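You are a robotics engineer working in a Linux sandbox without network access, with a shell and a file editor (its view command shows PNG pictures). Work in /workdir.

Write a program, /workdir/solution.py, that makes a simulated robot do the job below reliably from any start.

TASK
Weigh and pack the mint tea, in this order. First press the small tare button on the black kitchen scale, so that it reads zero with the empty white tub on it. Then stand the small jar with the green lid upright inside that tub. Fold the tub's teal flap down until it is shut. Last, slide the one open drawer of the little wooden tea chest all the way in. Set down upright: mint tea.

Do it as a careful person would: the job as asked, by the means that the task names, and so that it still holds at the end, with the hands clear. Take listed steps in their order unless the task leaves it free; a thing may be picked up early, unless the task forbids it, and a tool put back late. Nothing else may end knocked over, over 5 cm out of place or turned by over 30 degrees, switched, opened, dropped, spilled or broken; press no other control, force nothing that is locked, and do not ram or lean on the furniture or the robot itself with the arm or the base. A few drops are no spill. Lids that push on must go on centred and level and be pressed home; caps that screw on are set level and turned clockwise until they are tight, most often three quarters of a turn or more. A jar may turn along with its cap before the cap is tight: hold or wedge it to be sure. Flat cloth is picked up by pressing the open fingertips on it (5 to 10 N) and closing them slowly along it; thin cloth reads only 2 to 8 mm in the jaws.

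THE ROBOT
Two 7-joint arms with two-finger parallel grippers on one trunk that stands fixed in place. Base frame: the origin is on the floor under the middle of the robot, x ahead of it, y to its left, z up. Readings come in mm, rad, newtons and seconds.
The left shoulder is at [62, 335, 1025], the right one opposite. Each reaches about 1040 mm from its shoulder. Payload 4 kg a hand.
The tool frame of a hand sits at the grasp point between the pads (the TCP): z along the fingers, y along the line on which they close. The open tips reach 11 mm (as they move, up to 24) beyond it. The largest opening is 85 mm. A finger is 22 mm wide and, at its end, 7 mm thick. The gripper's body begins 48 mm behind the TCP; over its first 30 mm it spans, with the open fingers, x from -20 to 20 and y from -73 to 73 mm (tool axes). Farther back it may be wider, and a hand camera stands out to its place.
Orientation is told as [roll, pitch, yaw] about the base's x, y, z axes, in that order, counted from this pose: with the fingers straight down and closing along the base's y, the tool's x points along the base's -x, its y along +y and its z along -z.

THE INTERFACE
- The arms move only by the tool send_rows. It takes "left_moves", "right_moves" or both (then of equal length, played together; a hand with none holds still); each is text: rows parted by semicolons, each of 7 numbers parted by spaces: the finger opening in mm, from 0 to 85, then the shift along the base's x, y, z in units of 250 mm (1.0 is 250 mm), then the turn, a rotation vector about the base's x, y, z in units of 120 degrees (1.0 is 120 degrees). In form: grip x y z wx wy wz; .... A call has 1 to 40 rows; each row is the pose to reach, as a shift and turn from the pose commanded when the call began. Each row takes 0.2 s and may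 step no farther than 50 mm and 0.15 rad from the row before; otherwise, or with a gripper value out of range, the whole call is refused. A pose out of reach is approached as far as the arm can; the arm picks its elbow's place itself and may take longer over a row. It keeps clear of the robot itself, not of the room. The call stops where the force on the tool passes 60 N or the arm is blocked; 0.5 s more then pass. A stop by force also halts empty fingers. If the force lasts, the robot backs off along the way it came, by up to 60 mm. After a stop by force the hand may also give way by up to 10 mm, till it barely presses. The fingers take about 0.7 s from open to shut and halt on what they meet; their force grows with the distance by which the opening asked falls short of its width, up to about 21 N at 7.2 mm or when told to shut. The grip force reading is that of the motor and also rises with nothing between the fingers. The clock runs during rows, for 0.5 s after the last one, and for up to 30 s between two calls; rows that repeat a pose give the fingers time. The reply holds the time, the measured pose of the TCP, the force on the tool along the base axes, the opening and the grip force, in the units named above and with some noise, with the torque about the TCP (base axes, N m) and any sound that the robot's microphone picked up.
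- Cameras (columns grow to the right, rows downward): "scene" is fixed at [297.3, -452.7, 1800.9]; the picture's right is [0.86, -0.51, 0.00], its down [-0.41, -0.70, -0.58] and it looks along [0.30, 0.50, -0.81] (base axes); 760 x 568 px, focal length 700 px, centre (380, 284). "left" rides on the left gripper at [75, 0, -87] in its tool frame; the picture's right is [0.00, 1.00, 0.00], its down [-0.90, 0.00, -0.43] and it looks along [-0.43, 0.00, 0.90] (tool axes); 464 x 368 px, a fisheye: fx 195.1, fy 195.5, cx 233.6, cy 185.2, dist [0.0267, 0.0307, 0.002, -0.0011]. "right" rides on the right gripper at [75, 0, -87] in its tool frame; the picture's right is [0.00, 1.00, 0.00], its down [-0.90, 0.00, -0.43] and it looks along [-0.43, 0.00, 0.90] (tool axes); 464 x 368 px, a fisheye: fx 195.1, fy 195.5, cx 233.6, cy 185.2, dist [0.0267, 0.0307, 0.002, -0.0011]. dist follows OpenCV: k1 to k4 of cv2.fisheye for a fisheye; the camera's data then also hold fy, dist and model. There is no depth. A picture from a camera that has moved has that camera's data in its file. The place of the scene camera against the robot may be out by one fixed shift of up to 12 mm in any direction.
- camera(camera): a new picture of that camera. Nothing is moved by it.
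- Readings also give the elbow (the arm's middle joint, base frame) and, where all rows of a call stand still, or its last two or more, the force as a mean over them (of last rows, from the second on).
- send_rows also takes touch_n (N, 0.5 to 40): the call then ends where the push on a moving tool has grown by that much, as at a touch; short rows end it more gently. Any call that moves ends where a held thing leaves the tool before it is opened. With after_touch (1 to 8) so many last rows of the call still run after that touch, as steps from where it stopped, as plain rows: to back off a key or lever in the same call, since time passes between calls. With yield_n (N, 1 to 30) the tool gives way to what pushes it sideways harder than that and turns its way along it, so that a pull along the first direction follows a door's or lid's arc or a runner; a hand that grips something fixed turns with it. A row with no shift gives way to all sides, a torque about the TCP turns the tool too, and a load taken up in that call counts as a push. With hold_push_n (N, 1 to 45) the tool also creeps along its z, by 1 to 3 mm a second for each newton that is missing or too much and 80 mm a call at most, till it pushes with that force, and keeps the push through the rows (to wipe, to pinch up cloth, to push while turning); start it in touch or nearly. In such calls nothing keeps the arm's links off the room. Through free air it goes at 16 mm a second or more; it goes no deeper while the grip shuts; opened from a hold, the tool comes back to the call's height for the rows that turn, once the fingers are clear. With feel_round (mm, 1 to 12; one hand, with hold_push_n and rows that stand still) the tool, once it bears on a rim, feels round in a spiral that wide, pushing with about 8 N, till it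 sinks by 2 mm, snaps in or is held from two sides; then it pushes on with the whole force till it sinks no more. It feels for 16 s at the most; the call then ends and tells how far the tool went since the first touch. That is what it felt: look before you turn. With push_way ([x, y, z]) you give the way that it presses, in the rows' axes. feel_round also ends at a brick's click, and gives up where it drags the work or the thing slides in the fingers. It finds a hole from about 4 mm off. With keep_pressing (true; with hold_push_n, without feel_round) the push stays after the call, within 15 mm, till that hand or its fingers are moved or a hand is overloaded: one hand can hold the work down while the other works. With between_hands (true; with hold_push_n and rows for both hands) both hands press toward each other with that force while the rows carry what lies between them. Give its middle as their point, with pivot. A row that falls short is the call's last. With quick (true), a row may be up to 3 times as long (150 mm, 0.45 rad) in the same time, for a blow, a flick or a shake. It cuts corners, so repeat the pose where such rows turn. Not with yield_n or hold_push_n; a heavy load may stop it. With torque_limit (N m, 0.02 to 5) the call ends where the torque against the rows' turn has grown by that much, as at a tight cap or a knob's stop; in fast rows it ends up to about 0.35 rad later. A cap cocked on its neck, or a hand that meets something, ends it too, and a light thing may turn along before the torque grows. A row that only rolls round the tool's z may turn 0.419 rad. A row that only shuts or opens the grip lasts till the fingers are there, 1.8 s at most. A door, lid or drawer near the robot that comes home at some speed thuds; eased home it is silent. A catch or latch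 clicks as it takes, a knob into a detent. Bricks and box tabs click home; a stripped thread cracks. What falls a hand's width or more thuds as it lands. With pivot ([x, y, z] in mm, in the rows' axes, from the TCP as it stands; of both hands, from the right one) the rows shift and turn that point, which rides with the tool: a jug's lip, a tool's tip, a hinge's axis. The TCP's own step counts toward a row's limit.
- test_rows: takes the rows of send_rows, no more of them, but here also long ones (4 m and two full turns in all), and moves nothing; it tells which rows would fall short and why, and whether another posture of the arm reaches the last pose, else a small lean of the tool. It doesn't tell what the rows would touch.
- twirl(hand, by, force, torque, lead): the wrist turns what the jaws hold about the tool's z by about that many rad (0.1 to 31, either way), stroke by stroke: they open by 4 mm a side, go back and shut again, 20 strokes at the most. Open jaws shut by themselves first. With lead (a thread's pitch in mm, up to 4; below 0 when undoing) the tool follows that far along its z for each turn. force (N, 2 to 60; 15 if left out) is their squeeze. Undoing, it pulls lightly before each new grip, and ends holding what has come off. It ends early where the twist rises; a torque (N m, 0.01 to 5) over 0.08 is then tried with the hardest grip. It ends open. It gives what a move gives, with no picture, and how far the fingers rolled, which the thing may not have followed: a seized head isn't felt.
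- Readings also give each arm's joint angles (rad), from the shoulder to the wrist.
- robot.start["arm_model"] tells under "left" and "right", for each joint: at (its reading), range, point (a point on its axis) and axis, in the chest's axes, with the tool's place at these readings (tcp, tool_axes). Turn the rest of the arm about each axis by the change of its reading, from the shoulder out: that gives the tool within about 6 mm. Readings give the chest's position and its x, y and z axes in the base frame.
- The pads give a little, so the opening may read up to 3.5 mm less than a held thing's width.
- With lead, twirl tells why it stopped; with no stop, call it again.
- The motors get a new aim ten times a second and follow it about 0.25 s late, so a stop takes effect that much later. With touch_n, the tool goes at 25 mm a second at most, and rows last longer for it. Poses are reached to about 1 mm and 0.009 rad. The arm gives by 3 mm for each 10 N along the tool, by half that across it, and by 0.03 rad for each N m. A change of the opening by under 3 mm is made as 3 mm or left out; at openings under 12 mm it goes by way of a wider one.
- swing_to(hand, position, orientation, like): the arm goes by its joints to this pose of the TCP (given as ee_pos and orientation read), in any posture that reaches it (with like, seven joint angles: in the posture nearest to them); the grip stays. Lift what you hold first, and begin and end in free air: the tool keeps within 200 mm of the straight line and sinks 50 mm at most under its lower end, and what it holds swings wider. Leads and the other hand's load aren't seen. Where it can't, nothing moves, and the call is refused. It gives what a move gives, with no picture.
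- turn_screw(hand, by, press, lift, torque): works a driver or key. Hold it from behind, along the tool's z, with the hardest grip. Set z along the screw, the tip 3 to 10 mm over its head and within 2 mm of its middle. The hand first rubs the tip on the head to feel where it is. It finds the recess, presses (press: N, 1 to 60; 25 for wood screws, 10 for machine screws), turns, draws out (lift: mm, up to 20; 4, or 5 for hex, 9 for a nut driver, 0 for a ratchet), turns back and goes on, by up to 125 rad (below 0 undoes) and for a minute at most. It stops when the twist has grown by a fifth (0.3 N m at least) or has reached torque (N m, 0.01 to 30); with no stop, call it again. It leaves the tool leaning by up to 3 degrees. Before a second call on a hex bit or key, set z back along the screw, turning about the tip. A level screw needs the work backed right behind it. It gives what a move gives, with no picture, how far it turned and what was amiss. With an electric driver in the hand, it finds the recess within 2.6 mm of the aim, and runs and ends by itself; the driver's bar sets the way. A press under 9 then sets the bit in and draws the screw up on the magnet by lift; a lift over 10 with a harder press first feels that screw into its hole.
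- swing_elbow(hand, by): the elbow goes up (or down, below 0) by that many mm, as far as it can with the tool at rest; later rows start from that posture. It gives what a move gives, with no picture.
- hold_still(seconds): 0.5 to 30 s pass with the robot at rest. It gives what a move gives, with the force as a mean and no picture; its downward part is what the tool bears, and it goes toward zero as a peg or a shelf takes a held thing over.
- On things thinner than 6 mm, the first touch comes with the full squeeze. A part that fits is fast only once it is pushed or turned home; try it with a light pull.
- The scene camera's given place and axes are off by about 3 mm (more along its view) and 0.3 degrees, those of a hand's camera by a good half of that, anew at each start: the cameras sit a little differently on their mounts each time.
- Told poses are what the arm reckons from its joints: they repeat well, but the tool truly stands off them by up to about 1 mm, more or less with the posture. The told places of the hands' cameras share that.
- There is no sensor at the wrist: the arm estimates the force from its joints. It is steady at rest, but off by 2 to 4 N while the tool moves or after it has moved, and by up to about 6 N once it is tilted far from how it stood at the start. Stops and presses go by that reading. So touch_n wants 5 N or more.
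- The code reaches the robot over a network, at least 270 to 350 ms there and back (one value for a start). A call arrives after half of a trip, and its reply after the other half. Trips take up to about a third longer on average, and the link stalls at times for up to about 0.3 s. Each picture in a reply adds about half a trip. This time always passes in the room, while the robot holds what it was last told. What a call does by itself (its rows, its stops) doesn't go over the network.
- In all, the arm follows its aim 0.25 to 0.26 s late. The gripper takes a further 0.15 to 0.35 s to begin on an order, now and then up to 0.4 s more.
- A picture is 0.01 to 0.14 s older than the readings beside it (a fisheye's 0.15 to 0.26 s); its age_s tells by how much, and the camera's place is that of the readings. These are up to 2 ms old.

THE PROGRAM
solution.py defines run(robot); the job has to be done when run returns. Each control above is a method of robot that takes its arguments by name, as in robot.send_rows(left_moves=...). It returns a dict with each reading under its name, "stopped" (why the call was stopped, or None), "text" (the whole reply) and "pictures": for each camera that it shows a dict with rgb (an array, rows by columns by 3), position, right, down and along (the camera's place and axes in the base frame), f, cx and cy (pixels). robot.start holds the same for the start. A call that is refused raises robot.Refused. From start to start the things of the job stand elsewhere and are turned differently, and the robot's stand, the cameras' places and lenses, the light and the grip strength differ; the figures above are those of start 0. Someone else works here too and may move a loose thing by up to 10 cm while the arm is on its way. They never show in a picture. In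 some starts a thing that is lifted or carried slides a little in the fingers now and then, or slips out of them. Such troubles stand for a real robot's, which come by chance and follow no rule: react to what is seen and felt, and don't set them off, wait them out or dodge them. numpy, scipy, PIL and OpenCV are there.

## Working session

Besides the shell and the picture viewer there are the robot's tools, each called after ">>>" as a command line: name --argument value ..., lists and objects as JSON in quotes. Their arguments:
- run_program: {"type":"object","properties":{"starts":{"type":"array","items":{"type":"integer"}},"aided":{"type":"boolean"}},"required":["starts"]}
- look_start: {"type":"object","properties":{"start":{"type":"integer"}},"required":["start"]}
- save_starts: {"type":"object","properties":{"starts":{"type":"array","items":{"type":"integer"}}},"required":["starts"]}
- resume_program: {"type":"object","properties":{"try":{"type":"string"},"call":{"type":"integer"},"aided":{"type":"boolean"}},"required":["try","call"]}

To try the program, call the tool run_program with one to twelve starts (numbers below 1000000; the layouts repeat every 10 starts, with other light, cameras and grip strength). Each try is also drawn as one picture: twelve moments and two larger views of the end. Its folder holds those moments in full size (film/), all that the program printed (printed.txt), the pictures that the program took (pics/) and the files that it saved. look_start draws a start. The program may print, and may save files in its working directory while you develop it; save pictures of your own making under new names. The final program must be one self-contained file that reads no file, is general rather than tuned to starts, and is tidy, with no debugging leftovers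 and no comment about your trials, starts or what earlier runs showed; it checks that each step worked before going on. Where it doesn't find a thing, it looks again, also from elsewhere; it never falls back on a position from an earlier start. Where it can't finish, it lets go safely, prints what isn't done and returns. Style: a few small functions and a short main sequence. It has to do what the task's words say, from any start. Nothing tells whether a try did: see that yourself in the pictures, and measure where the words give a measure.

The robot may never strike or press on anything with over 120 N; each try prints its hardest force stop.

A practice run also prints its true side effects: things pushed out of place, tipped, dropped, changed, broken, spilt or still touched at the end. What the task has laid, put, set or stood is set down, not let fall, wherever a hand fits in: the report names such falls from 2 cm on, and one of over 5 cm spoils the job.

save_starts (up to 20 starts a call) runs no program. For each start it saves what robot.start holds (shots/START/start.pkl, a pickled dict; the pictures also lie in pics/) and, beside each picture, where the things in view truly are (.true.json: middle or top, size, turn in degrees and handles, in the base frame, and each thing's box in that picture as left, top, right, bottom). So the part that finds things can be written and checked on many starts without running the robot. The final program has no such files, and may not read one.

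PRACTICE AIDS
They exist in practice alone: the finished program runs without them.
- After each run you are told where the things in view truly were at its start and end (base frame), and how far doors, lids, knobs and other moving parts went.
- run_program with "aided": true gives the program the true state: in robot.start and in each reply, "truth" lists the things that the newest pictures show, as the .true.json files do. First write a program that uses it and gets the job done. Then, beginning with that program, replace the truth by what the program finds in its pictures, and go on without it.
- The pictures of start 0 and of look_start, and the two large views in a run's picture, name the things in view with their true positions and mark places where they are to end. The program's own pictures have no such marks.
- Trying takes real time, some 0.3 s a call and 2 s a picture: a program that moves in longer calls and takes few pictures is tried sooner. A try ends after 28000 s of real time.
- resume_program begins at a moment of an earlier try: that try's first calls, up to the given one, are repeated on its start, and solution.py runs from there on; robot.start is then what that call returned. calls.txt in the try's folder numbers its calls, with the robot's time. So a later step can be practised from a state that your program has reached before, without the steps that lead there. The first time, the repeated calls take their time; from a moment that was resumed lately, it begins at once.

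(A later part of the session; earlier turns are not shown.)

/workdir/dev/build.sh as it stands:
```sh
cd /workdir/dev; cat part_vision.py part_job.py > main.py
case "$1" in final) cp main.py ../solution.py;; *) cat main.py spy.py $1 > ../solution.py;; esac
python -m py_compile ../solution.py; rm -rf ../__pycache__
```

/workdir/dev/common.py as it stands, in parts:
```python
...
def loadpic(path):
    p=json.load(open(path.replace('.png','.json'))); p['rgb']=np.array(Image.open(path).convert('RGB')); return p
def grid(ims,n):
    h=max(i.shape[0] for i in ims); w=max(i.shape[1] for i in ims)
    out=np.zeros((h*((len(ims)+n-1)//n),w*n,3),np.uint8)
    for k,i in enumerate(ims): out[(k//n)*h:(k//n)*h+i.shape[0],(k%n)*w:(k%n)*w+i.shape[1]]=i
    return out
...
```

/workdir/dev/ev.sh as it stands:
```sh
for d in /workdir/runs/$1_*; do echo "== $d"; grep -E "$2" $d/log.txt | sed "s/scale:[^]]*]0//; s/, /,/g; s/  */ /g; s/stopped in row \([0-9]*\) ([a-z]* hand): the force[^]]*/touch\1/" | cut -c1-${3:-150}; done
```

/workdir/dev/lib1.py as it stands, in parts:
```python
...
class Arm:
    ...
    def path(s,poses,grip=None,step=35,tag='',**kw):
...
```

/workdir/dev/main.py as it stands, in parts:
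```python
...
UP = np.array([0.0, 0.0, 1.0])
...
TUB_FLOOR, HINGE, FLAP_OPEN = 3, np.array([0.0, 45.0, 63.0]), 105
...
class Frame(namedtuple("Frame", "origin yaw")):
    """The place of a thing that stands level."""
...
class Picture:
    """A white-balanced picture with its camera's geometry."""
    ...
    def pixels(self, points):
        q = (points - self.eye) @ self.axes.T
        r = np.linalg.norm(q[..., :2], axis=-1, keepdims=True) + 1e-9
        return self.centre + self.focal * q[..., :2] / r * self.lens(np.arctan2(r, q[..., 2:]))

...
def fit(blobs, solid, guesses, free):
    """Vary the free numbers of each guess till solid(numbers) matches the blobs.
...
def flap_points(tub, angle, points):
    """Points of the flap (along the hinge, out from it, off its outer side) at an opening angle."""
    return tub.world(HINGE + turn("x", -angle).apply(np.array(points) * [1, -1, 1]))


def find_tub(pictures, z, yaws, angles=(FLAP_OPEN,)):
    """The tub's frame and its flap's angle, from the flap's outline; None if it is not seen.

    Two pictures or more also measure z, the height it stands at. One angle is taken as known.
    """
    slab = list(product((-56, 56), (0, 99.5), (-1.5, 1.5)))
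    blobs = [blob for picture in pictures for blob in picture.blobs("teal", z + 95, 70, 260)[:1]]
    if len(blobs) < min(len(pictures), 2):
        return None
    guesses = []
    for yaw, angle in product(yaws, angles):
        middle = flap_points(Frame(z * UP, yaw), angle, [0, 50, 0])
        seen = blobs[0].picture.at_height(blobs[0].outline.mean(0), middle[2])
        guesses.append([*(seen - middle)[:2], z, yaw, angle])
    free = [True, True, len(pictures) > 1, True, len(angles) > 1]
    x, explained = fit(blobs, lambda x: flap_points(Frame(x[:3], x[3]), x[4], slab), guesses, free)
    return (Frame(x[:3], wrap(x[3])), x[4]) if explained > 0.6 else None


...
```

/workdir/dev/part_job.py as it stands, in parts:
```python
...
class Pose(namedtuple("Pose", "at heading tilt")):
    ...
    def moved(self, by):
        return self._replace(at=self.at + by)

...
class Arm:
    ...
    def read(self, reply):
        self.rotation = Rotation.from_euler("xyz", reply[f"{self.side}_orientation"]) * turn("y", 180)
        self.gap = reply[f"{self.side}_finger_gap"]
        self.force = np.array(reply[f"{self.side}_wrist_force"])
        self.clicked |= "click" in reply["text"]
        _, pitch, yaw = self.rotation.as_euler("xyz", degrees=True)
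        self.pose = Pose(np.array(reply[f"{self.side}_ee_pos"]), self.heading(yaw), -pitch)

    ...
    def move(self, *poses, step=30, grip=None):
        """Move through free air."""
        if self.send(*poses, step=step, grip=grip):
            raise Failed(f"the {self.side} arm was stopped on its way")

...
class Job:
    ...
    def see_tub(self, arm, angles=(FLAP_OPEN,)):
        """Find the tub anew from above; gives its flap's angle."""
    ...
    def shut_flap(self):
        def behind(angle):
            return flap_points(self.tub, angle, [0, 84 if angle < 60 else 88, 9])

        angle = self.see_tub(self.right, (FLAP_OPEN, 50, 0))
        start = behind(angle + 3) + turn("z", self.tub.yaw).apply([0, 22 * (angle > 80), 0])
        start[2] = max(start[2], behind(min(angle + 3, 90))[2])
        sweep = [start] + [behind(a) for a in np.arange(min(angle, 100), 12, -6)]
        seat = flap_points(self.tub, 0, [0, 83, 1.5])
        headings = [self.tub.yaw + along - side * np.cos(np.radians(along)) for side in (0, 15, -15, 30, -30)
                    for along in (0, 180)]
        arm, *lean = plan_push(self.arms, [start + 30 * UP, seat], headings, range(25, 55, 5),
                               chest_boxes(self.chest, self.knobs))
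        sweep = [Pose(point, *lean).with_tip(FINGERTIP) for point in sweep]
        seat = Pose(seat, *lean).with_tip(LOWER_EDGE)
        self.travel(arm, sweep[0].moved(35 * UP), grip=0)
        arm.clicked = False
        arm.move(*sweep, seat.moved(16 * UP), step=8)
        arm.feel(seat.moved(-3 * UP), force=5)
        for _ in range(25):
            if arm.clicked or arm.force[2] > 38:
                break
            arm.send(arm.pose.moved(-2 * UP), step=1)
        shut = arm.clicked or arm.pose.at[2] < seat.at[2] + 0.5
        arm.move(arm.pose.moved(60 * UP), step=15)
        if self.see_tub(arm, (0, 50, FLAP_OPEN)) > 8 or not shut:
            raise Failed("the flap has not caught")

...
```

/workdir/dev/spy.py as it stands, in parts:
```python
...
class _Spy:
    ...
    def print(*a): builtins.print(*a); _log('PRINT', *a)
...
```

```bash
cd /workdir; sed "s/scale:[^]]*]0//" runs/008_start10/log.txt | cut -c1-190
```

```text
1 8.7 move<overviews<survey l [422.3,345.9,1227.5] h-53 t33 F [-3.3,0.8,-1.7] g 85.1  
2 11.7 move<overviews<survey l [439.5,399.7,1226.8] h-20 t42 F [-2.8,1.4,-2.7] g 85.1  
3 20.5 move<overviews<survey r [414.1,-162.0,1228.0] h53 t33 F [2.7,-0.2,0.4] g 85.1  
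4 23.4 move<overviews<survey r [440.0,-149.3,1226.8] h20 t42 F [2.2,-1.3,1.2] g 85.1  
5 PIC 1 right overviews<survey jar:[662,151,966]0 lid:[593,-122,1071]105.0 drawer:[846,50,972]115.0 tub:[593,-180,988]0
6 PIC 2 left overviews<survey jar:[662,151,966]0 lid:[593,-122,1071]105.0 drawer:[846,50,972]115.0 tub:[593,-180,988]0
7 PIC 3 scene overviews<survey jar:[662,151,966]0 lid:[593,-122,1071]105.0 drawer:[846,50,972]115.0 tub:[593,-180,988]0
8 27.8 move<travel<look_down<survey r [524.6,-222.7,1211.6] h7 t32 F [2.1,-0.1,1.0] g 85.1  
9 PIC 4 right look_down<survey jar:[662,151,966]0 lid:[593,-122,1071]105.0 drawer:[846,50,972]115.0 tub:[593,-180,988]0
10 31.7 move<travel<tare r [484.2,-235.9,1057.5] h20 t25 F [3.0,-0.1,1.5] g 85.1  
11 PIC 5 right tare jar:[662,151,966]0 lid:[593,-122,1071]105.0 drawer:[846,50,972]115.0 tub:[593,-180,988]0
12 34.5 move<tare r [486.2,-236.8,1003.5] h20 t25 F [3.2,-0.8,2.0] g 0.0  
13 37.9 feel<tare r [486.5,-235.3,984.8] h20 t25 F [2.7,-0.5,3.6] g 0.0 ['heard: click','stopped in row 12 (right hand): the force on the tool change'] 
14 39.4 move<tare r [485.2,-236.4,1057.7] h20 t25 F [3.0,0.2,-0.8] g 0.0  
15 41.7 tare r [485.4,-236.4,1057.6] h20 t25 F [3.1,0.2,-1.1] g 0.0  
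16 PIC 6 right tare jar:[662,151,966]0 lid:[593,-122,1071]105.0 drawer:[846,50,972]115.0 tub:[593,-180,988]0
17 47.1 move<travel<look_down<see_jar<pack_jar r [637.4,97.4,1211.4] h18 t32 F [2.6,-1.3,2.2] g 0.0  
18 48.7 set_grip<look_down<see_jar<pack_jar r [637.2,97.3,1211.5] h18 t32 F [2.6,-1.3,2.1] g 84.8  
19 PIC 7 right look_down<see_jar<pack_jar jar:[662,151,966]0 lid:[593,-122,1071]105.0 drawer:[846,50,972]115.0 tub:[593,-180,988]0
20 53.2 move<travel<take_jar<pack_jar r [654.2,141.1,1066.1] h10 t25 F [2.4,-0.4,1.8] g 68.0  
21 PIC 8 right take_jar<pack_jar jar:[662,151,966]0 lid:[593,-122,1071]105.0 drawer:[846,50,972]115.0
22 55.5 move<take_jar<pack_jar r [661.0,151.8,1030.0] h10 t25 F [2.9,0.1,1.0] g 68.0  
23 57.7 feel<take_jar<pack_jar r [662.3,150.1,996.8] h10 t25 F [1.4,-0.7,2.0] g 68.0  
24 PIC 9 right take_jar<pack_jar jar:[662,151,966]0 lid:[593,-122,1071]105.0 drawer:[846,50,972]115.0
25 60.4 set_grip<take_jar<pack_jar r [662.3,150.4,996.5] h10 t25 F [2.5,0.2,1.7] g 46.4  
26 PIC 10 right held_jar<take_jar<pack_jar jar:[662,150,966]0 lid:[593,-122,1071]105.0 drawer:[846,50,972]115.0
27 67.4 carry<pack_jar r [591.9,-180.7,1211.4] h80 t25 F [2.9,-0.2,0.1] g 46.4  
28 PIC 11 right held_jar<carry<pack_jar jar:[592,-182,1179]1 lid:[593,-122,1071]105.0 drawer:[846,50,972]115.0 tub:[593,-180,988]0
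29 PIC 12 right pack_jar jar:[592,-182,1180]1 lid:[593,-122,1071]105.0 drawer:[846,50,972]115.0 tub:[593,-180,988]0
30 70.5 carry<pack_jar r [592.6,-182.2,1091.6] h80 t25 F [1.5,-1.0,1.6] g 46.4  
31 PIC 13 right held_jar<carry<pack_jar jar:[593,-183,1060]1 lid:[593,-122,1071]105.0 drawer:[846,50,972]115.0 tub:[593,-180,988]0
32 72.2 carry<pack_jar r [592.1,-179.1,1084.9] h80 t25 F [2.3,-1.7,0.3] g 46.4  
33 PIC 14 right held_jar<carry<pack_jar jar:[593,-180,1053]1 lid:[593,-122,1071]105.0 drawer:[846,50,972]115.0 tub:[593,-180,988]0
34 75.4 feel<leave_jar<pack_jar r [592.4,-179.4,1041.6] h80 t25 F [2.5,-0.3,1.4] g 46.4  
35 79.2 feel<leave_jar<pack_jar r [592.4,-178.9,1020.2] h80 t25 F [2.0,0.4,2.3] g 46.4 ['stopped in row 15 (right hand): the force on the tool change'] 
36 PIC 15 right held_jar<leave_jar<pack_jar jar:[593,-180,988]0 lid:[593,-122,1071]105.0 drawer:[846,50,972]115.0 tub:[593,-180,988]0
37 81.3 set_grip<leave_jar<pack_jar r [592.1,-179.4,1020.3] h80 t25 F [1.3,1.1,1.9] g 55.7  
38 83.2 move<leave_jar<pack_jar r [592.1,-180.2,1080.3] h80 t25 F [2.6,-1.2,-0.3] g 55.7  
39 89.0 move<travel<look_down<see_jar<pack_jar r [592.4,-178.5,1211.5] h9 t32 F [3.4,-0.8,0.6] g 55.7  
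40 90.6 set_grip<look_down<see_jar<pack_jar r [592.5,-178.6,1211.3] h9 t32 F [3.4,-0.8,0.6] g 85.1  
41 PIC 16 right look_down<see_jar<pack_jar jar:[593,-181,988]0 lid:[593,-122,1071]105.0 drawer:[846,50,972]115.0 tub:[593,-180,988]0
42 92.7 move<travel<look_down<see_tub<shut_flap r [552.8,-221.6,1211.8] h6 t32 F [3.3,0.1,2.3] g 85.1  
43 PIC 17 right look_down<see_tub<shut_flap jar:[593,-181,988]0 lid:[593,-122,1071]105.0 drawer:[846,50,972]115.0 tub:[593,-180,988]0
44 95.8 move<travel<shut_flap r [581.9,-77.5,1167.6] h-0 t25 F [3.1,-0.7,1.7] g 0.0  
45 104.6 move<shut_flap r [589.1,-219.7,1065.1] h0 t25 F [1.4,0.5,2.9] g 0.0  
46 107.5 feel<shut_flap r [588.6,-218.6,1053.5] h-0 t25 F [2.0,-2.3,4.5] g 0.0 ['stopped in row 10 (right hand): the force on the tool change'] 
47 108.7 shut_flap r [588.5,-218.6,1053.1] h-0 t25 F [2.2,-2.0,6.1] g 0.0  
48 110.0 shut_flap r [588.4,-218.7,1052.6] h0 t25 F [2.0,-1.7,8.1] g 0.0  
49 111.2 shut_flap r [588.4,-218.7,1052.2] h0 t25 F [1.4,-2.1,11.0] g 0.0  
50 112.5 shut_flap r [588.6,-218.9,1052.2] h-0 t25 F [1.0,-1.4,11.8] g 0.0  
51 113.7 shut_flap r [588.9,-218.6,1051.9] h-0 t26 F [0.6,-2.0,13.9] g 0.0  
52 115.0 shut_flap r [589.7,-218.0,1049.4] h0 t26 F [2.2,-0.4,14.6] g 0.0 ['heard: click'] 
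53 116.6 move<shut_flap r [588.2,-218.6,1100.7] h0 t25 F [3.0,-0.2,-0.8] g 0.0  
54 119.2 move<travel<look_down<see_tub<shut_flap r [552.3,-220.6,1211.5] h6 t32 F [4.9,-1.1,2.2] g 0.0  
55 121.3 set_grip<look_down<see_tub<shut_flap r [552.3,-220.4,1211.5] h6 t32 F [4.9,-1.0,2.2] g 85.1  
56 PIC 18 right look_down<see_tub<shut_flap jar:[593,-179,988]0 lid:[594,-186,1021]-0.0 drawer:[846,50,972]115.0 tub:[594,-180,988]0
PRINT shut_flap: the flap has not caught
57 123.9 move<travel<look_down<see_tub<shut_flap r [551.6,-322.8,1211.8] h1 t32 F [2.9,0.3,1.8] g 85.1  
58 PIC 19 right look_down<see_tub<shut_flap jar:[593,-179,988]0 lid:[594,-186,1021]-0.0 drawer:[846,50,972]115.0 tub:[594,-180,988]0
59 127.1 move<travel<shut_flap r [583.9,-219.8,1099.5] h-1 t25 F [3.3,0.3,2.3] g 0.0  
60 129.2 move<shut_flap r [590.5,-221.8,1066.4] h-1 t25 F [2.2,0.0,1.9] g 0.0  
61 132.2 feel<shut_flap r [590.7,-221.2,1049.9] h-1 t25 F [2.1,-1.1,3.6] g 0.0 ['stopped in row 10 (right hand): the force on the tool change'] 
62 133.4 shut_flap r [590.9,-221.1,1049.8] h-1 t25 F [2.2,-1.3,6.2] g 0.0  
63 134.7 shut_flap r [590.9,-221.1,1049.7] h-1 t25 F [1.3,-1.5,9.0] g 0.0  
64 135.9 shut_flap r [591.0,-221.2,1049.6] h-0 t25 F [1.2,0.0,11.4] g 0.0  
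65 137.2 shut_flap r [591.7,-220.9,1049.8] h-0 t25 F [0.2,-0.9,14.1] g 0.0  
66 138.4 shut_flap r [591.7,-220.9,1049.8] h-0 t26 F [0.6,-1.4,16.5] g 0.0  
67 139.6 shut_flap r [591.7,-220.9,1049.7] h-0 t26 F [-0.2,-1.6,19.2] g 0.0  
68 140.9 shut_flap r [591.7,-220.9,1049.7] h-0 t26 F [-0.9,-1.7,21.7] g 0.0  
69 142.1 shut_flap r [591.8,-220.8,1049.6] h-0 t26 F [-1.6,-1.9,24.5] g 0.0  
70 143.4 shut_flap r [591.8,-220.9,1049.6] h-1 t26 F [-2.8,-1.9,26.7] g 0.0  
71 144.6 shut_flap r [591.9,-220.7,1049.6] h-1 t26 F [-3.3,-1.5,29.4] g 0.0  
72 145.8 shut_flap r [592.0,-220.7,1049.6] h-1 t26 F [-3.6,-1.6,30.6] g 0.0  
73 147.1 shut_flap r [592.2,-220.6,1049.5] h-1 t26 F [-4.5,-1.8,33.3] g 0.0  
74 148.3 shut_flap r [592.5,-220.7,1049.4] h-1 t26 F [-4.3,-2.3,35.2] g 0.0  
75 149.6 shut_flap r [592.6,-220.7,1049.4] h-1 t27 F [-4.0,-2.6,37.6] g 0.0  
76 150.8 shut_flap r [592.7,-220.4,1049.4] h-1 t27 F [-5.2,-3.2,39.6] g 0.0  
77 152.5 move<shut_flap r [590.7,-221.3,1079.9] h-0 t25 F [3.2,-0.5,-0.1] g 0.0  
78 155.3 move<travel<look_down<see_tub<shut_flap r [553.5,-221.9,1211.6] h6 t32 F [4.6,-1.5,1.9] g 0.0  
79 156.9 set_grip<look_down<see_tub<shut_flap r [553.8,-222.0,1211.5] h6 t32 F [4.6,-1.4,2.0] g 85.1  
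80 PIC 20 right look_down<see_tub<shut_flap jar:[593,-179,988]0 lid:[594,-186,1021]-0.0 drawer:[846,50,972]115.0 tub:[594,-180,988]0
PRINT shut_flap: the flap has not caught
81 159.5 move<travel<look_down<see_tub<shut_flap r [551.2,-322.9,1211.8] h0 t32 F [3.3,0.2,1.3] g 85.1  
82 PIC 21 right look_down<see_tub<shut_flap jar:[593,-179,988]0 lid:[594,-186,1021]-0.0 drawer:[846,50,972]115.0 tub:[594,-180,988]0
83 162.7 move<travel<shut_flap r [583.0,-219.1,1100.9] h-1 t25 F [2.5,0.0,1.8] g 0.0  
84 164.8 move<shut_flap r [591.3,-221.0,1065.6] h-1 t25 F [0.9,0.3,2.3] g 0.0  
85 167.8 feel<shut_flap r [590.5,-220.2,1050.0] h-1 t25 F [2.4,-0.3,3.8] g 0.0 ['stopped in row 10 (right hand): the force on the tool change'] 
86 169.1 shut_flap r [590.6,-220.3,1049.8] h-1 t25 F [2.3,-0.6,6.4] g 0.0  
87 170.3 shut_flap r [590.6,-220.3,1049.7] h-1 t25 F [4.8,-1.3,7.6] g 0.0  
88 171.6 shut_flap r [590.6,-220.1,1049.6] h-1 t25 F [2.3,-1.5,10.5] g 0.0  
89 172.9 shut_flap r [590.6,-220.1,1049.5] h-1 t25 F [1.5,-1.7,12.9] g 0.0  
90 174.1 shut_flap r [590.6,-220.1,1049.5] h-1 t25 F [0.4,-1.4,16.0] g 0.0  
91 175.3 shut_flap r [590.7,-220.1,1049.5] h-1 t26 F [1.8,-0.5,17.3] g 0.0  
92 176.6 shut_flap r [590.9,-220.1,1049.5] h-1 t26 F [-0.3,-1.3,21.6] g 0.0  
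93 177.8 shut_flap r [591.0,-220.1,1049.5] h-1 t26 F [-0.3,-1.2,22.6] g 0.0  
94 179.1 shut_flap r [591.0,-220.0,1049.4] h-1 t26 F [-1.6,-1.2,25.5] g 0.0  
95 180.3 shut_flap r [591.1,-220.0,1049.4] h-1 t26 F [-2.4,-0.9,28.2] g 0.0  
96 181.6 shut_flap r [591.1,-220.0,1049.4] h-1 t26 F [-3.1,-1.2,30.8] g 0.0  
97 182.8 shut_flap r [591.2,-220.0,1049.3] h-1 t26 F [-3.9,-1.3,33.5] g 0.0  
98 184.0 shut_flap r [591.4,-220.1,1049.2] h-1 t26 F [-4.8,-1.5,36.2] g 0.0  
99 185.3 shut_flap r [591.7,-219.9,1049.2] h-1 t26 F [-4.7,-2.1,38.1] g 0.0  
100 186.9 move<shut_flap r [590.3,-220.5,1081.9] h-1 t25 F [2.0,-0.9,0.2] g 0.0  
101 189.7 move<travel<look_down<see_tub<shut_flap r [552.4,-221.9,1211.3] h6 t32 F [4.5,-0.3,2.2] g 0.0  
102 191.8 set_grip<look_down<see_tub<shut_flap r [552.7,-221.9,1211.0] h6 t32 F [4.5,-0.3,2.2] g 85.1  
103 PIC 22 right look_down<see_tub<shut_flap jar:[592,-179,988]0 lid:[593,-186,1021]-0.0 drawer:[846,50,972]115.0 tub:[593,-180,988]0
PRINT shut_flap: the flap has not caught
104 195.2 move<rest<withdraw l [389.9,500.1,1211.6] h-0 t25 F [-1.0,-0.3,1.2] g 85.1  
105 197.9 move<rest<withdraw r [390.1,-350.9,1212.4] h0 t25 F [2.1,1.4,1.8] g 85.1  
PRINT Not done: shut the flap,shut the drawer
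```

View /workdir/runs/008_start10/film.png

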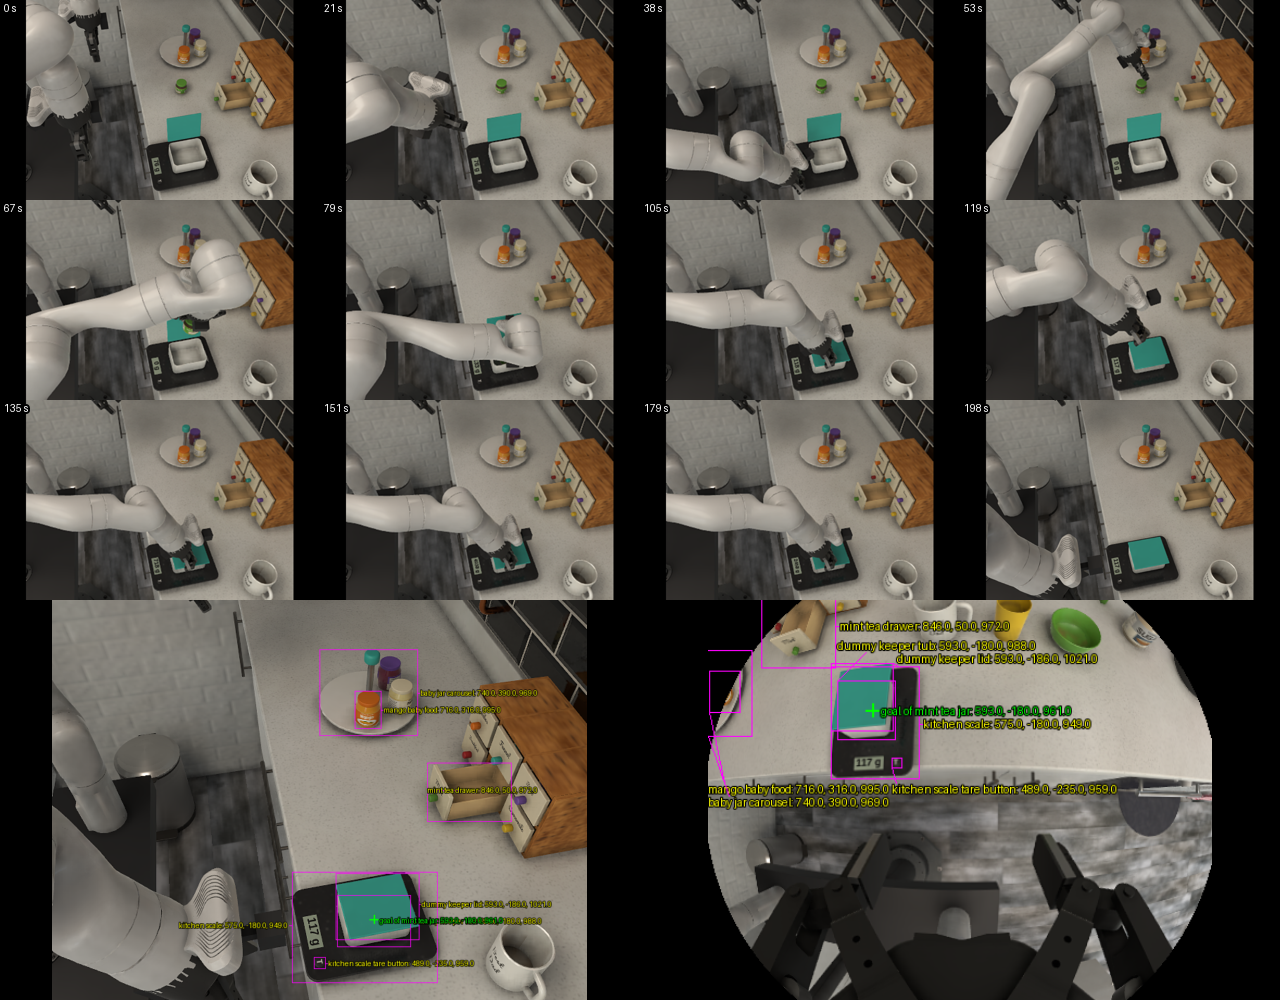

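```bash
cd /workdir/dev; python - <<'E'
s=open('part_vision.py').read()
s=s.replace('''    free = [True, True, len(pictures) > 1, True, len(angles) > 1]
    x, explained = fit(blobs, lambda x: flap_points(Frame(x[:3], x[3]), x[4], slab), guesses, free)
''','''    free = [True, True, len(pictures) > 1, True, len(angles) > 1]
    x, explained = fit(blobs, lambda x: flap_points(Frame(x[:3], x[3]), np.clip(x[4], -6, 112), slab), guesses, free)
''')
open('part_vision.py','w').write(s)
s=open('part_job.py').read()
s=s.replace('''        shut = arm.clicked or arm.pose.at[2] < seat.at[2] + 0.5
        arm.move(arm.pose.moved(60 * UP), step=15)
        if self.see_tub(arm, (0, 50, FLAP_OPEN)) > 8 or not shut:
''','''        caught = arm.clicked or arm.pose.at[2] < seat.at[2] + 2
        arm.move(arm.pose.moved(60 * UP), step=15)
        if self.see_tub(arm, (0, 50, FLAP_OPEN)) > 8 or not caught:
''')
open('part_job.py','w').write(s)
E
bash build.sh; cat > a.py <<'E'
from common import *
from main import *
np.set_printoptions(precision=1,suppress=True,linewidth=200)
fs=sorted(glob.glob('/workdir/runs/008_start10/pics/*.png'))[3:]
for k in (17,18,19,20,21,22):
    print(os.path.basename(fs[k-1]),find_tub([Picture(loadpic(fs[k-1]))],959.5,[0],(0,50,105)))
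E
python a.py
```

```text
054_right.png (Frame(origin=array([ 591.9, -180.8,  959.5]), yaw=np.float64(-0.010893053554582366)), np.float64(105.08867620529524))
071_right.png (Frame(origin=array([ 591.8, -182.1,  959.5]), yaw=np.float64(-0.07895761037093507)), np.float64(9.175101228245746))
073_right.png (Frame(origin=array([ 594.4, -183. ,  959.5]), yaw=np.float64(-0.6444607132436602)), np.float64(4.738971456459176))
099_right.png (Frame(origin=array([ 591.5, -182.1,  959.5]), yaw=np.float64(0.00467209143661762)), np.float64(9.17324970783321))
102_right.png (Frame(origin=array([ 594. , -182.5,  959.5]), yaw=np.float64(-0.7545358700708107)), np.float64(5.563609644088235))
126_right.png (Frame(origin=array([ 590.7, -182.3,  959.5]), yaw=np.float64(-0.017410201593833108)), np.float64(9.178084073777933))
```

```bash
cd /workdir/dev; cat > a.py <<'E'
from common import *
from main import *
fs=sorted(glob.glob('/workdir/runs/008_start10/pics/*.png'))[3:]
ims=[]
for k in (18,19):
    p=loadpic(fs[k-1]); P=Picture(p)
    tub=Frame(np.array([593.5,-180,958.]),0)
    px=P.pixels(flap_points(tub,0,list(product((-56, 56), (0, 99.5), (-1.5, 1.5)))))
    c=px.mean(0).astype(int); im=cv2.resize(p['rgb'][c[1]-65:c[1]+65,c[0]-65:c[0]+65],None,fx=4,fy=4,interpolation=cv2.INTER_CUBIC)
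    for q in px: cv2.circle(im,tuple(((q-c+65+.5)*4).astype(int)),2,(255,0,0),-1)
    ims.append(im)
    for z in (956.5,958,959.5): print(find_tub([P],z,[0],(0,50,105)))
Image.fromarray(grid(ims,2)).save('/workdir/view/a.png')
E
python a.py
```

```text
(Frame(origin=array([ 591.64202033, -182.85764174,  956.5       ]), yaw=np.float64(0.18092845864404694)), np.float64(10.807555530792982))
(Frame(origin=array([ 591.71864202, -182.45080801,  958.        ]), yaw=np.float64(0.032925189456051385)), np.float64(9.958050806742047))
(Frame(origin=array([ 591.76280153, -182.11050847,  959.5       ]), yaw=np.float64(-0.07895761037093507)), np.float64(9.175101228245746))
(Frame(origin=array([ 595.63029596, -181.24074134,  956.5       ]), yaw=np.float64(-0.5689986455581959)), np.float64(3.2848348348927194))
(Frame(origin=array([ 594.99484064, -182.16623056,  958.        ]), yaw=np.float64(-0.6401170888865977)), np.float64(4.094365847035505))
(Frame(origin=array([ 594.43778147, -183.04663626,  959.5       ]), yaw=np.float64(-0.6444607132436602)), np.float64(4.738971456459176))
```

View /workdir/view/a.png

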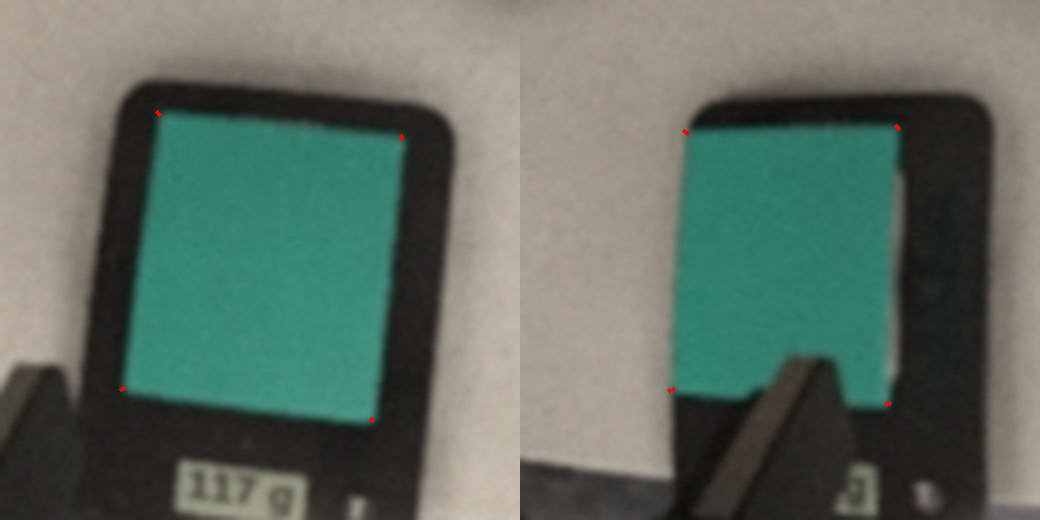

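```bash
cd /workdir/dev; sed -i 's/(0, 50, FLAP_OPEN)) > 8 or not caught/(0, 50, FLAP_OPEN)) > 20 or not caught/' part_job.py; bash build.sh
```

```text
(no output)
```

>>> run_program --starts '[11,12,13]' --aided true

```text
start 11: the program ran to its end; ended at 155 s after 67 calls; force stops 0; side effects: none; picture: runs/009_start11/film.png
truly, at the start (base frame, mm): kitchen scale tare button middle [594.0, -127.0, 959.0], slid to -0.0 (shut 0.0, open 2.0); mint tea jar middle [766.0, 144.0, 966.0], turned 147.0 degrees; dummy keeper tub top [698.0, -72.0, 961.0], turned 0.0 degrees; dummy keeper lid middle [698.0, -14.0, 1071.0], turned to 105.0 degrees (shut 0.0, open 105.0); mint tea drawer middle [846.0, 50.0, 972.0], slid to 115.0 (shut 0.0, open 115.0); dummy keeper tub middle [698.0, -72.0, 988.0], turned 0.0 degrees
truly, at the end (base frame, mm): kitchen scale tare button middle [594.0, -127.0, 959.0], slid to -0.0 (shut 0.0, open 2.0); dummy keeper lid middle [698.0, -78.0, 1021.0], turned to -0.0 degrees (shut 0.0, open 105.0); mint tea drawer middle [961.0, 50.0, 972.0], slid to 0.0 (shut 0.0, open 115.0); mango baby food middle [716.0, 316.0, 995.0], turned -18.0 degrees; baby jar carousel middle [740.0, 390.0, 969.0], turned to -0.0 degrees (shut 0.0, open 360.0)
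truly, parts that move: kitchen scale tare button slides from 0 (shut) to 2 (open) mm: -0 at the start, -0 to 1.5 on the way, -0 at the end; dummy keeper lid turns from 0 (shut) to 105 (open) degrees: 105 at the start, -0 to 105 on the way, -0 at the end; mint tea drawer slides from 0 (shut) to 115 (open) mm: 115 at the start, -0 to 115 on the way, 0 at the end; baby jar carousel turns from 0 (shut) to 360 (open) degrees: -0 at the start, -0 to -0 on the way, -0 at the end; berry tea drawer slides from 0 (shut) to 115 (open) mm: 0 at the start, 0 to 0 on the way, 0 at the end; fennel tea drawer slides from 0 (shut) to 115 (open) mm: 0 at the start, 0 to 0 on the way, 0 at the end; camomile tea drawer slides from 0 (shut) to 115 (open) mm: 0 at the start, 0 to 0 on the way, 0 at the end; rooibos tea drawer slides from 0 (shut) to 115 (open) mm: 0 at the start, 0 to 0 on the way, 0 at the end
All done.

start 12: the program ran to its end; ended at 168 s after 74 calls; force stops 0; side effects: none; picture: runs/009_start12/film.png
truly, at the start (base frame, mm): kitchen scale tare button middle [644.0, -9.0, 959.0], slid to -0.0 (shut 0.0, open 2.0); mint tea jar middle [571.0, 374.0, 966.0], turned 58.0 degrees; dummy keeper tub top [748.0, 46.0, 961.0], turned 0.0 degrees; dummy keeper lid middle [748.0, 104.0, 1071.0], turned to 105.0 degrees (shut 0.0, open 105.0); mint tea drawer middle [896.0, 150.0, 972.0], slid to 115.0 (shut 0.0, open 115.0)
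truly, at the end (base frame, mm): kitchen scale tare button middle [644.0, -9.0, 959.0], slid to -0.0 (shut 0.0, open 2.0); dummy keeper tub top [749.0, 46.0, 961.0], turned 0.0 degrees; dummy keeper lid middle [749.0, 40.0, 1021.0], turned to -0.0 degrees (shut 0.0, open 105.0); mint tea drawer middle [1011.0, 150.0, 972.0], slid to 0.0 (shut 0.0, open 115.0); mango baby food middle [766.0, 416.0, 995.0], turned -18.0 degrees
truly, parts that move: kitchen scale tare button slides from 0 (shut) to 2 (open) mm: -0 at the start, -0 to 1.6 on the way, -0 at the end; dummy keeper lid turns from 0 (shut) to 105 (open) degrees: 105 at the start, -0 to 105 on the way, -0 at the end; mint tea drawer slides from 0 (shut) to 115 (open) mm: 115 at the start, -0 to 115 on the way, 0 at the end; baby jar carousel turns from 0 (shut) to 360 (open) degrees: -0 at the start, -0 to -0 on the way, -0 at the end; berry tea drawer slides from 0 (shut) to 115 (open) mm: 0 at the start, 0 to 0 on the way, 0 at the end; fennel tea drawer slides from 0 (shut) to 115 (open) mm: 0 at the start, 0 to 0 on the way, 0 at the end; camomile tea drawer slides from 0 (shut) to 115 (open) mm: 0 at the start, 0 to 0 on the way, 0 at the end; vegetable top drawer slides from 0 (shut) to 420 (open) mm: 0 at the start, 0 to 0 on the way, 0 at the end
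pack_jar: the jar is not between the fingers
All done.

start 13: the program ran to its end; ended at 158 s after 68 calls; force stops 1, the hardest at 60 N; side effects: none; picture: runs/009_start13/film.png
truly, at the start (base frame, mm): kitchen scale tare button middle [538.0, -185.0, 959.0], slid to -0.0 (shut 0.0, open 2.0); mint tea jar middle [767.0, 3.0, 966.0], turned 67.0 degrees; dummy keeper tub top [642.0, -130.0, 961.0], turned 0.0 degrees; dummy keeper lid middle [642.0, -72.0, 1071.0], turned to 105.0 degrees (shut 0.0, open 105.0); mint tea drawer middle [846.0, 100.0, 972.0], slid to 115.0 (shut 0.0, open 115.0); dummy keeper tub middle [642.0, -130.0, 988.0], turned 0.0 degrees; kitchen scale middle [624.0, -130.0, 949.0], turned -90.0 degrees
truly, at the end (base frame, mm): kitchen scale tare button middle [538.0, -185.0, 959.0], slid to -0.0 (shut 0.0, open 2.0); dummy keeper tub top [643.0, -132.0, 961.0], turned -1.0 degrees; dummy keeper lid middle [643.0, -138.0, 1021.0], turned to -0.0 degrees (shut 0.0, open 105.0); mint tea drawer middle [961.0, 100.0, 972.0], slid to 0.0 (shut 0.0, open 115.0); dummy keeper tub middle [643.0, -132.0, 988.0], turned -1.0 degrees; kitchen scale middle [624.0, -130.0, 949.0], turned -90.0 degrees; mango baby food middle [716.0, 366.0, 995.0], turned -18.0 degrees; baby jar carousel middle [740.0, 440.0, 969.0], turned to -0.0 degrees (shut 0.0, open 360.0)
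truly, parts that move: kitchen scale tare button slides from 0 (shut) to 2 (open) mm: -0 at the start, -0 to 1.6 on the way, -0 at the end; dummy keeper lid turns from 0 (shut) to 105 (open) degrees: 105 at the start, -0 to 105 on the way, -0 at the end; mint tea drawer slides from 0 (shut) to 115 (open) mm: 115 at the start, -0 to 115 on the way, 0 at the end; baby jar carousel turns from 0 (shut) to 360 (open) degrees: -0 at the start, -0 to -0 on the way, -0 at the end; berry tea drawer slides from 0 (shut) to 115 (open) mm: 0 at the start, 0 to 0 on the way, 0 at the end; fennel tea drawer slides from 0 (shut) to 115 (open) mm: 0 at the start, 0 to 0 on the way, 0 at the end; camomile tea drawer slides from 0 (shut) to 115 (open) mm: 0 at the start, 0 to 0 on the way, 0 at the end; alarm battery flap turns from 0 (shut) to 150 (open) degrees: 0 at the start, 0 to 0 on the way, 0 at the end
All done.
```

```bash
cd /workdir; cat > dev/lg.sh <<'E'
# lg.sh RUNDIRPREFIX from to
for d in /workdir/runs/$1*; do awk -v a=$2 -v b=$3 '($1+0>=a && $1+0<=b) || ($1=="PRINT" && on){print; on=1; next} {on=0}' $d/log.txt | sed "s/scale:[^]]*]0//; s/drawer:[^]]*]115.0//; s/  */ /g; s/stopped in row \([0-9]*\) ([a-z]* hand): the force on the tool change/touch\1/; s/move<travel/tr/; s/<pack_jar//" | cut -c1-${4:-170}; done
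E
bash dev/lg.sh 009_start12 17 45; echo; bash dev/lg.sh 009_start13 40 70
```

```text
17 47.1 tr<look_down<see_jar r [506.4,211.9,1213.4] h26 t32 F [-0.4,2.1,2.9] g 0.0 
18 48.7 set_grip<look_down<see_jar r [505.6,210.1,1213.7] h26 t32 F [0.9,1.3,2.1] g 84.8 
19 PIC 7 right look_down<see_jar jar:[571,374,966]0 lid:[748,104,1071]105.0 tub:[748,46,988]0
20 52.8 tr<take_jar r [564.3,367.6,1066.7] h30 t45 F [-0.6,1.6,0.5] g 68.0 
21 PIC 8 right take_jar jar:[571,374,966]0 lid:[748,104,1071]105.0 tub:[748,46,988]0
22 54.7 move<take_jar r [566.7,373.8,1032.4] h30 t45 F [-2.0,2.0,1.9] g 68.0 
23 57.3 feel<take_jar r [567.7,374.8,997.8] h31 t45 F [-0.4,1.8,4.6] g 68.0 
24 PIC 9 right take_jar jar:[581,309,966]0 lid:[748,104,1071]105.0 tub:[748,46,988]0
PRINT pack_jar: the jar is not between the fingers
25 61.2 tr<look_down<see_jar r [484.3,226.1,1212.7] h27 t32 F [0.9,1.9,0.9] g 68.0 
26 62.8 set_grip<look_down<see_jar r [484.5,226.1,1212.8] h27 t32 F [1.0,1.7,0.8] g 84.8 
27 PIC 10 right look_down<see_jar jar:[581,309,966]0 lid:[748,104,1071]105.0 tub:[748,46,988]0
28 67.3 tr<take_jar r [564.3,293.5,1068.4] h50 t30 F [0.2,2.6,4.8] g 68.0 
29 PIC 11 right take_jar jar:[581,309,966]0 lid:[748,104,1071]105.0 tub:[748,46,988]0
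30 69.4 move<take_jar r [574.7,303.6,1029.8] h50 t30 F [-0.3,2.3,0.9] g 68.0 
31 71.6 feel<take_jar r [579.3,308.7,997.9] h50 t30 F [0.3,1.4,1.8] g 68.0 
32 PIC 12 right take_jar jar:[581,309,966]0 lid:[748,104,1071]105.0 tub:[748,46,988]0
33 74.1 set_grip<take_jar r [579.1,308.8,998.3] h50 t30 F [-0.2,1.7,2.1] g 47.2 
34 PIC 13 right held_jar<take_jar jar:[580,310,966]0 lid:[748,104,1071]105.0 tub:[748,46,988]0
35 81.0 carry r [653.6,9.0,1213.1] h60 t30 F [-0.1,1.9,-0.9] g 46.8 
36 PIC 14 right held_jar<carry jar:[654,10,1180]0 lid:[748,104,1071]105.0 tub:[748,46,988]0
37 PIC 15 right pack_jar jar:[654,10,1180]0 lid:[748,104,1071]105.0 tub:[748,46,988]0
38 84.6 carry r [727.6,39.2,1092.7] h60 t30 F [0.5,1.9,0.7] g 46.8 
39 PIC 16 right held_jar<carry jar:[728,40,1060]0 lid:[748,104,1071]105.0 tub:[748,46,988]0
40 86.4 carry r [732.2,38.9,1085.5] h60 t30 F [-0.9,1.7,0.6] g 46.8 
41 PIC 17 right held_jar<carry jar:[733,40,1053]0 lid:[748,104,1071]105.0 tub:[748,46,988]0
42 89.7 feel<leave_jar r [747.3,45.3,1043.5] h60 t30 F [-0.1,1.3,0.6] g 46.8 
43 93.7 feel<leave_jar r [747.3,45.5,1020.5] h60 t30 F [0.0,0.8,2.3] g 46.8 ['touch16'] 
44 PIC 18 right held_jar<leave_jar jar:[748,46,988]0 lid:[748,104,1071]105.0 tub:[748,46,988]0
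45 95.6 set_grip<leave_jar r [747.3,45.5,1020.4] h60 t30 F [0.2,1.1,2.0] g 55.6 

40 92.0 set_grip<look_down<see_jar r [641.0,-138.4,1211.4] h10 t32 F [-0.4,0.4,-0.3] g 85.1 
41 PIC 16 right look_down<see_jar jar:[641,-136,988]0 lid:[643,-76,1071]102.4 tub:[642,-132,988]0
42 94.3 tr<look_down<see_tub<shut_flap r [599.1,-176.7,1212.0] h8 t32 F [-0.8,0.3,0.2] g 85.1 
43 PIC 17 right look_down<see_tub<shut_flap jar:[641,-136,988]0 lid:[643,-76,1071]102.4 tub:[642,-132,988]0
44 97.5 tr<shut_flap r [631.5,-32.8,1163.3] h-1 t25 F [0.0,0.6,1.7] g 0.0 
45 106.2 move<shut_flap r [636.0,-171.8,1061.0] h-1 t25 F [-0.6,0.9,0.8] g 0.0 
46 108.7 feel<shut_flap r [637.2,-171.2,1054.0] h-1 t25 F [0.7,0.4,3.4] g 0.0 ['touch8d'] 
47 110.0 shut_flap r [636.1,-171.0,1053.8] h-1 t25 F [-0.5,0.4,4.4] g 0.0 
48 111.3 shut_flap r [636.1,-171.0,1053.5] h-1 t25 F [-0.5,0.4,7.5] g 0.0 
49 112.6 shut_flap r [635.8,-170.8,1053.1] h-1 t25 F [-1.4,0.2,9.6] g 0.0 
50 113.9 shut_flap r [635.8,-170.8,1053.0] h-1 t25 F [-2.1,0.8,11.1] g 0.0 
51 115.2 shut_flap r [635.8,-170.9,1052.7] h-1 t25 F [-2.6,0.2,13.6] g 0.0 
52 116.5 shut_flap r [635.8,-171.1,1052.5] h-1 t25 F [-3.2,-0.3,16.0] g 0.0 
53 118.2 shut_flap r [636.9,-171.0,1050.1] h-1 t25 F [-0.4,1.1,3.2] g 0.0 ['heard: click','stopped in row 2 (right hand): the force on the tool passed '] 
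54 119.9 move<shut_flap r [636.6,-171.2,1110.9] h-1 t25 F [-1.6,-0.3,2.7] g 0.0 
55 122.6 tr<look_down<see_tub<shut_flap r [599.7,-172.1,1211.1] h8 t32 F [-1.2,1.7,1.3] g 0.0 
56 124.2 set_grip<look_down<see_tub<shut_flap r [599.6,-172.4,1211.3] h9 t32 F [0.8,1.3,1.6] g 85.1 
57 PIC 18 right look_down<see_tub<shut_flap jar:[641,-135,988]0 lid:[643,-138,1021]-0.0 tub:[643,-132,988]0
58 127.9 move<rest<travel<see_chest<shut_drawer r [389.3,-349.7,1211.2] h-0 t25 F [-0.4,-1.1,0.8] g 84.8 
59 132.6 tr<see_chest<shut_drawer l [688.3,116.2,1077.9] h-14 t52 F [2.2,-0.2,0.7] g 85.1 
60 PIC 19 left see_chest<shut_drawer jar:[641,-135,988]0 lid:[643,-138,1021]-0.0 tub:[643,-132,988]0
61 135.6 move<shut_drawer l [723.5,99.3,974.9] h-0 t55 F [-0.2,0.7,0.1] g 0.0 
62 141.7 feel<shut_drawer l [851.3,98.9,975.3] h-0 t55 F [-2.9,-0.6,1.5] g 0.0 
63 146.4 feel<shut_drawer l [861.9,99.4,975.5] h-0 t55 F [0.3,-0.7,0.5] g 0.0 ['touch19d'] 
64 148.2 move<shut_drawer l [827.2,99.2,975.3] h-0 t55 F [2.2,-0.9,-0.3] g 0.0 
65 149.9 move<shut_drawer l [785.0,99.1,1038.0] h-0 t55 F [1.0,-0.3,0.7] g 0.0 
66 PIC 20 left shut_drawer jar:[641,-135,988]0 lid:[643,-138,1021]-0.0 drawer:[961,100,972]0.0
67 156.5 move<rest<withdraw l [389.6,499.9,1212.1] h0 t25 F [-0.4,0.8,-0.1] g 0.0 
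68 157.7 move<rest<withdraw r [390.1,-349.5,1212.1] h-0 t25 F [-0.9,0.5,0.2] g 84.8 
PRINT All done.
```

```bash
cd /workdir; bash dev/lg.sh 009_start13 20 39; bash dev/lg.sh 009_start11 20 67 | grep -v PIC
```

```text
20 53.2 tr<take_jar r [748.5,-7.3,1061.0] h0 t25 F [-0.2,1.4,1.7] g 67.8 
21 PIC 8 right take_jar jar:[767,3,966]0 lid:[642,-72,1071]105.0 tub:[642,-130,988]0
22 55.5 move<take_jar r [761.4,1.7,1026.3] h-0 t25 F [-0.3,1.1,0.4] g 67.8 
23 57.8 feel<take_jar r [764.5,2.8,992.2] h0 t25 F [-0.3,-0.4,3.2] g 67.8 
24 PIC 9 right take_jar jar:[767,3,966]0 lid:[642,-72,1071]105.0 tub:[642,-130,988]0
25 60.4 set_grip<take_jar r [764.5,2.6,992.7] h0 t25 F [-1.0,-0.6,3.4] g 47.7 
26 PIC 10 right held_jar<take_jar jar:[767,3,966]0 lid:[642,-72,1071]105.0 tub:[642,-130,988]0
27 68.0 carry r [625.1,-132.1,1211.9] h80 t25 F [-0.3,3.0,1.1] g 47.7 
28 PIC 11 right held_jar<carry jar:[626,-130,1185]0 lid:[643,-76,1071]102.4 tub:[642,-132,988]0
29 PIC 12 right pack_jar jar:[626,-130,1185]0 lid:[643,-76,1071]102.4 tub:[642,-132,988]0
30 71.5 carry r [640.4,-138.4,1086.7] h80 t25 F [-0.9,2.0,2.4] g 47.7 
31 PIC 13 right held_jar<carry jar:[641,-136,1061]0 lid:[643,-76,1071]102.4 tub:[642,-132,988]0
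32 73.2 carry r [640.1,-138.7,1081.8] h80 t25 F [-1.1,0.8,0.3] g 47.7 
33 PIC 14 right held_jar<carry jar:[640,-136,1055]0 lid:[643,-76,1071]102.4 tub:[642,-132,988]0
34 76.5 feel<leave_jar r [640.1,-138.8,1037.4] h80 t25 F [0.2,0.3,1.3] g 47.7 
35 80.6 feel<leave_jar r [640.4,-138.8,1014.6] h80 t25 F [-0.2,0.6,2.3] g 47.7 ['touch16'] 
36 PIC 15 right held_jar<leave_jar jar:[641,-136,988]0 lid:[643,-76,1071]102.4 tub:[642,-132,988]0
37 82.6 set_grip<leave_jar r [640.3,-138.8,1014.7] h80 t25 F [-0.6,1.4,2.1] g 55.7 
38 84.5 move<leave_jar r [639.5,-139.5,1075.1] h80 t25 F [-0.2,1.1,1.4] g 55.7 
39 90.4 tr<look_down<see_jar r [641.0,-138.4,1211.3] h10 t32 F [-0.5,0.2,-0.1] g 55.7 
20 51.9 tr<take_jar r [757.2,138.0,1060.6] h10 t40 F [-0.2,-1.1,0.1] g 68.0 
22 54.1 move<take_jar r [766.0,146.1,1025.8] h10 t40 F [-0.3,-1.1,0.4] g 68.0 
23 56.5 feel<take_jar r [765.2,146.0,991.1] h10 t40 F [0.7,-2.1,-0.8] g 68.0 
25 59.1 set_grip<take_jar r [765.1,145.9,990.6] h10 t40 F [-0.5,-2.1,-0.3] g 46.4 
27 67.1 carry r [638.9,-76.6,1211.8] h90 t40 F [-0.7,0.2,-0.5] g 46.4 
30 70.6 carry r [696.2,-70.4,1086.3] h90 t40 F [-1.7,0.5,-0.5] g 46.4 
32 72.4 carry r [696.4,-71.2,1080.6] h90 t40 F [0.0,1.3,-0.1] g 46.4 
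34 75.6 feel<leave_jar r [695.8,-71.7,1036.1] h90 t40 F [-1.3,-0.6,0.4] g 46.4 
35 79.7 feel<leave_jar r [694.9,-70.6,1013.1] h90 t40 F [-1.0,-0.2,2.3] g 46.4 ['touch16'] 
37 81.8 set_grip<leave_jar r [694.9,-70.6,1013.1] h90 t40 F [-0.7,-0.1,1.8] g 55.6 
38 83.7 move<leave_jar r [694.9,-71.3,1073.1] h90 t40 F [-0.6,-0.8,0.2] g 55.6 
39 89.9 tr<look_down<see_jar r [695.1,-69.8,1211.8] h11 t32 F [-0.2,-1.2,-0.8] g 55.6 
40 91.5 set_grip<look_down<see_jar r [695.1,-69.9,1211.6] h11 t32 F [-0.1,-0.9,-0.2] g 85.2 
42 93.8 tr<look_down<see_tub<shut_flap r [655.7,-110.9,1210.8] h10 t32 F [-0.1,-0.7,-0.6] g 85.2 
44 98.0 move<rest<travel<shut_flap r [389.7,-349.9,1211.6] h-0 t25 F [-0.3,-0.7,-0.1] g 85.2 
45 102.5 tr<shut_flap l [686.1,32.7,1162.6] h-0 t30 F [0.9,-1.7,1.3] g 0.0 
46 111.4 move<shut_flap l [693.4,-107.6,1058.6] h-0 t30 F [1.7,0.8,0.8] g 0.0 
47 113.5 feel<shut_flap l [693.5,-109.0,1053.4] h-0 t30 F [2.0,-0.8,0.7] g 0.0 ['touch6d '] 
48 114.7 shut_flap l [693.4,-109.0,1053.0] h-0 t30 F [2.6,-1.2,2.4] g 0.0 
49 116.0 shut_flap l [693.3,-109.1,1052.6] h-0 t30 F [2.1,-1.7,5.5] g 0.0 
50 117.3 shut_flap l [693.2,-109.1,1052.3] h-0 t30 F [1.9,-0.9,7.5] g 0.0 
51 118.5 shut_flap l [693.2,-109.1,1052.1] h-0 t30 F [1.1,-0.8,8.2] g 0.0 
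52 119.9 shut_flap l [693.1,-109.3,1051.7] h-0 t30 F [1.4,-1.4,9.5] g 0.0 
53 121.1 shut_flap l [693.1,-109.3,1049.4] h-0 t30 F [0.2,0.0,10.8] g 0.0 ['heard: click'] 
54 122.8 move<shut_flap l [676.3,-92.4,1100.3] h-0 t30 F [0.2,-1.0,0.8] g 0.0 
55 125.6 tr<look_down<see_tub<shut_flap l [636.1,-90.6,1212.0] h-18 t32 F [0.5,-1.4,-0.5] g 0.0 
56 127.1 set_grip<look_down<see_tub<shut_flap l [634.9,-90.9,1211.6] h-18 t32 F [0.5,-1.8,0.5] g 84.8 
58 131.1 tr<see_chest<shut_drawer l [691.5,66.2,1076.8] h-14 t52 F [1.5,-2.3,0.2] g 84.8 
60 133.8 move<shut_drawer l [724.9,56.2,972.2] h-15 t60 F [2.5,-0.6,0.6] g 0.0 
61 140.1 feel<shut_drawer l [854.5,57.7,972.2] h-15 t60 F [-2.3,-3.6,1.2] g 0.0 
62 143.8 feel<shut_drawer l [862.4,57.7,972.3] h-14 t60 F [-0.9,-1.3,0.1] g 0.0 ['touch14d'] 
63 145.4 move<shut_drawer l [830.8,58.7,971.8] h-14 t60 F [1.8,-1.2,0.8] g 0.0 
64 146.8 move<shut_drawer l [786.8,49.6,1036.8] h-15 t60 F [2.7,-0.1,-1.3] g 0.0 
66 153.8 move<rest<withdraw l [389.7,499.9,1212.0] h0 t25 F [0.9,-0.7,1.0] g 0.0 
67 155.1 move<rest<withdraw r [390.3,-349.5,1211.5] h0 t25 F [-0.6,-1.8,0.4] g 85.2 
PRINT All done.
```

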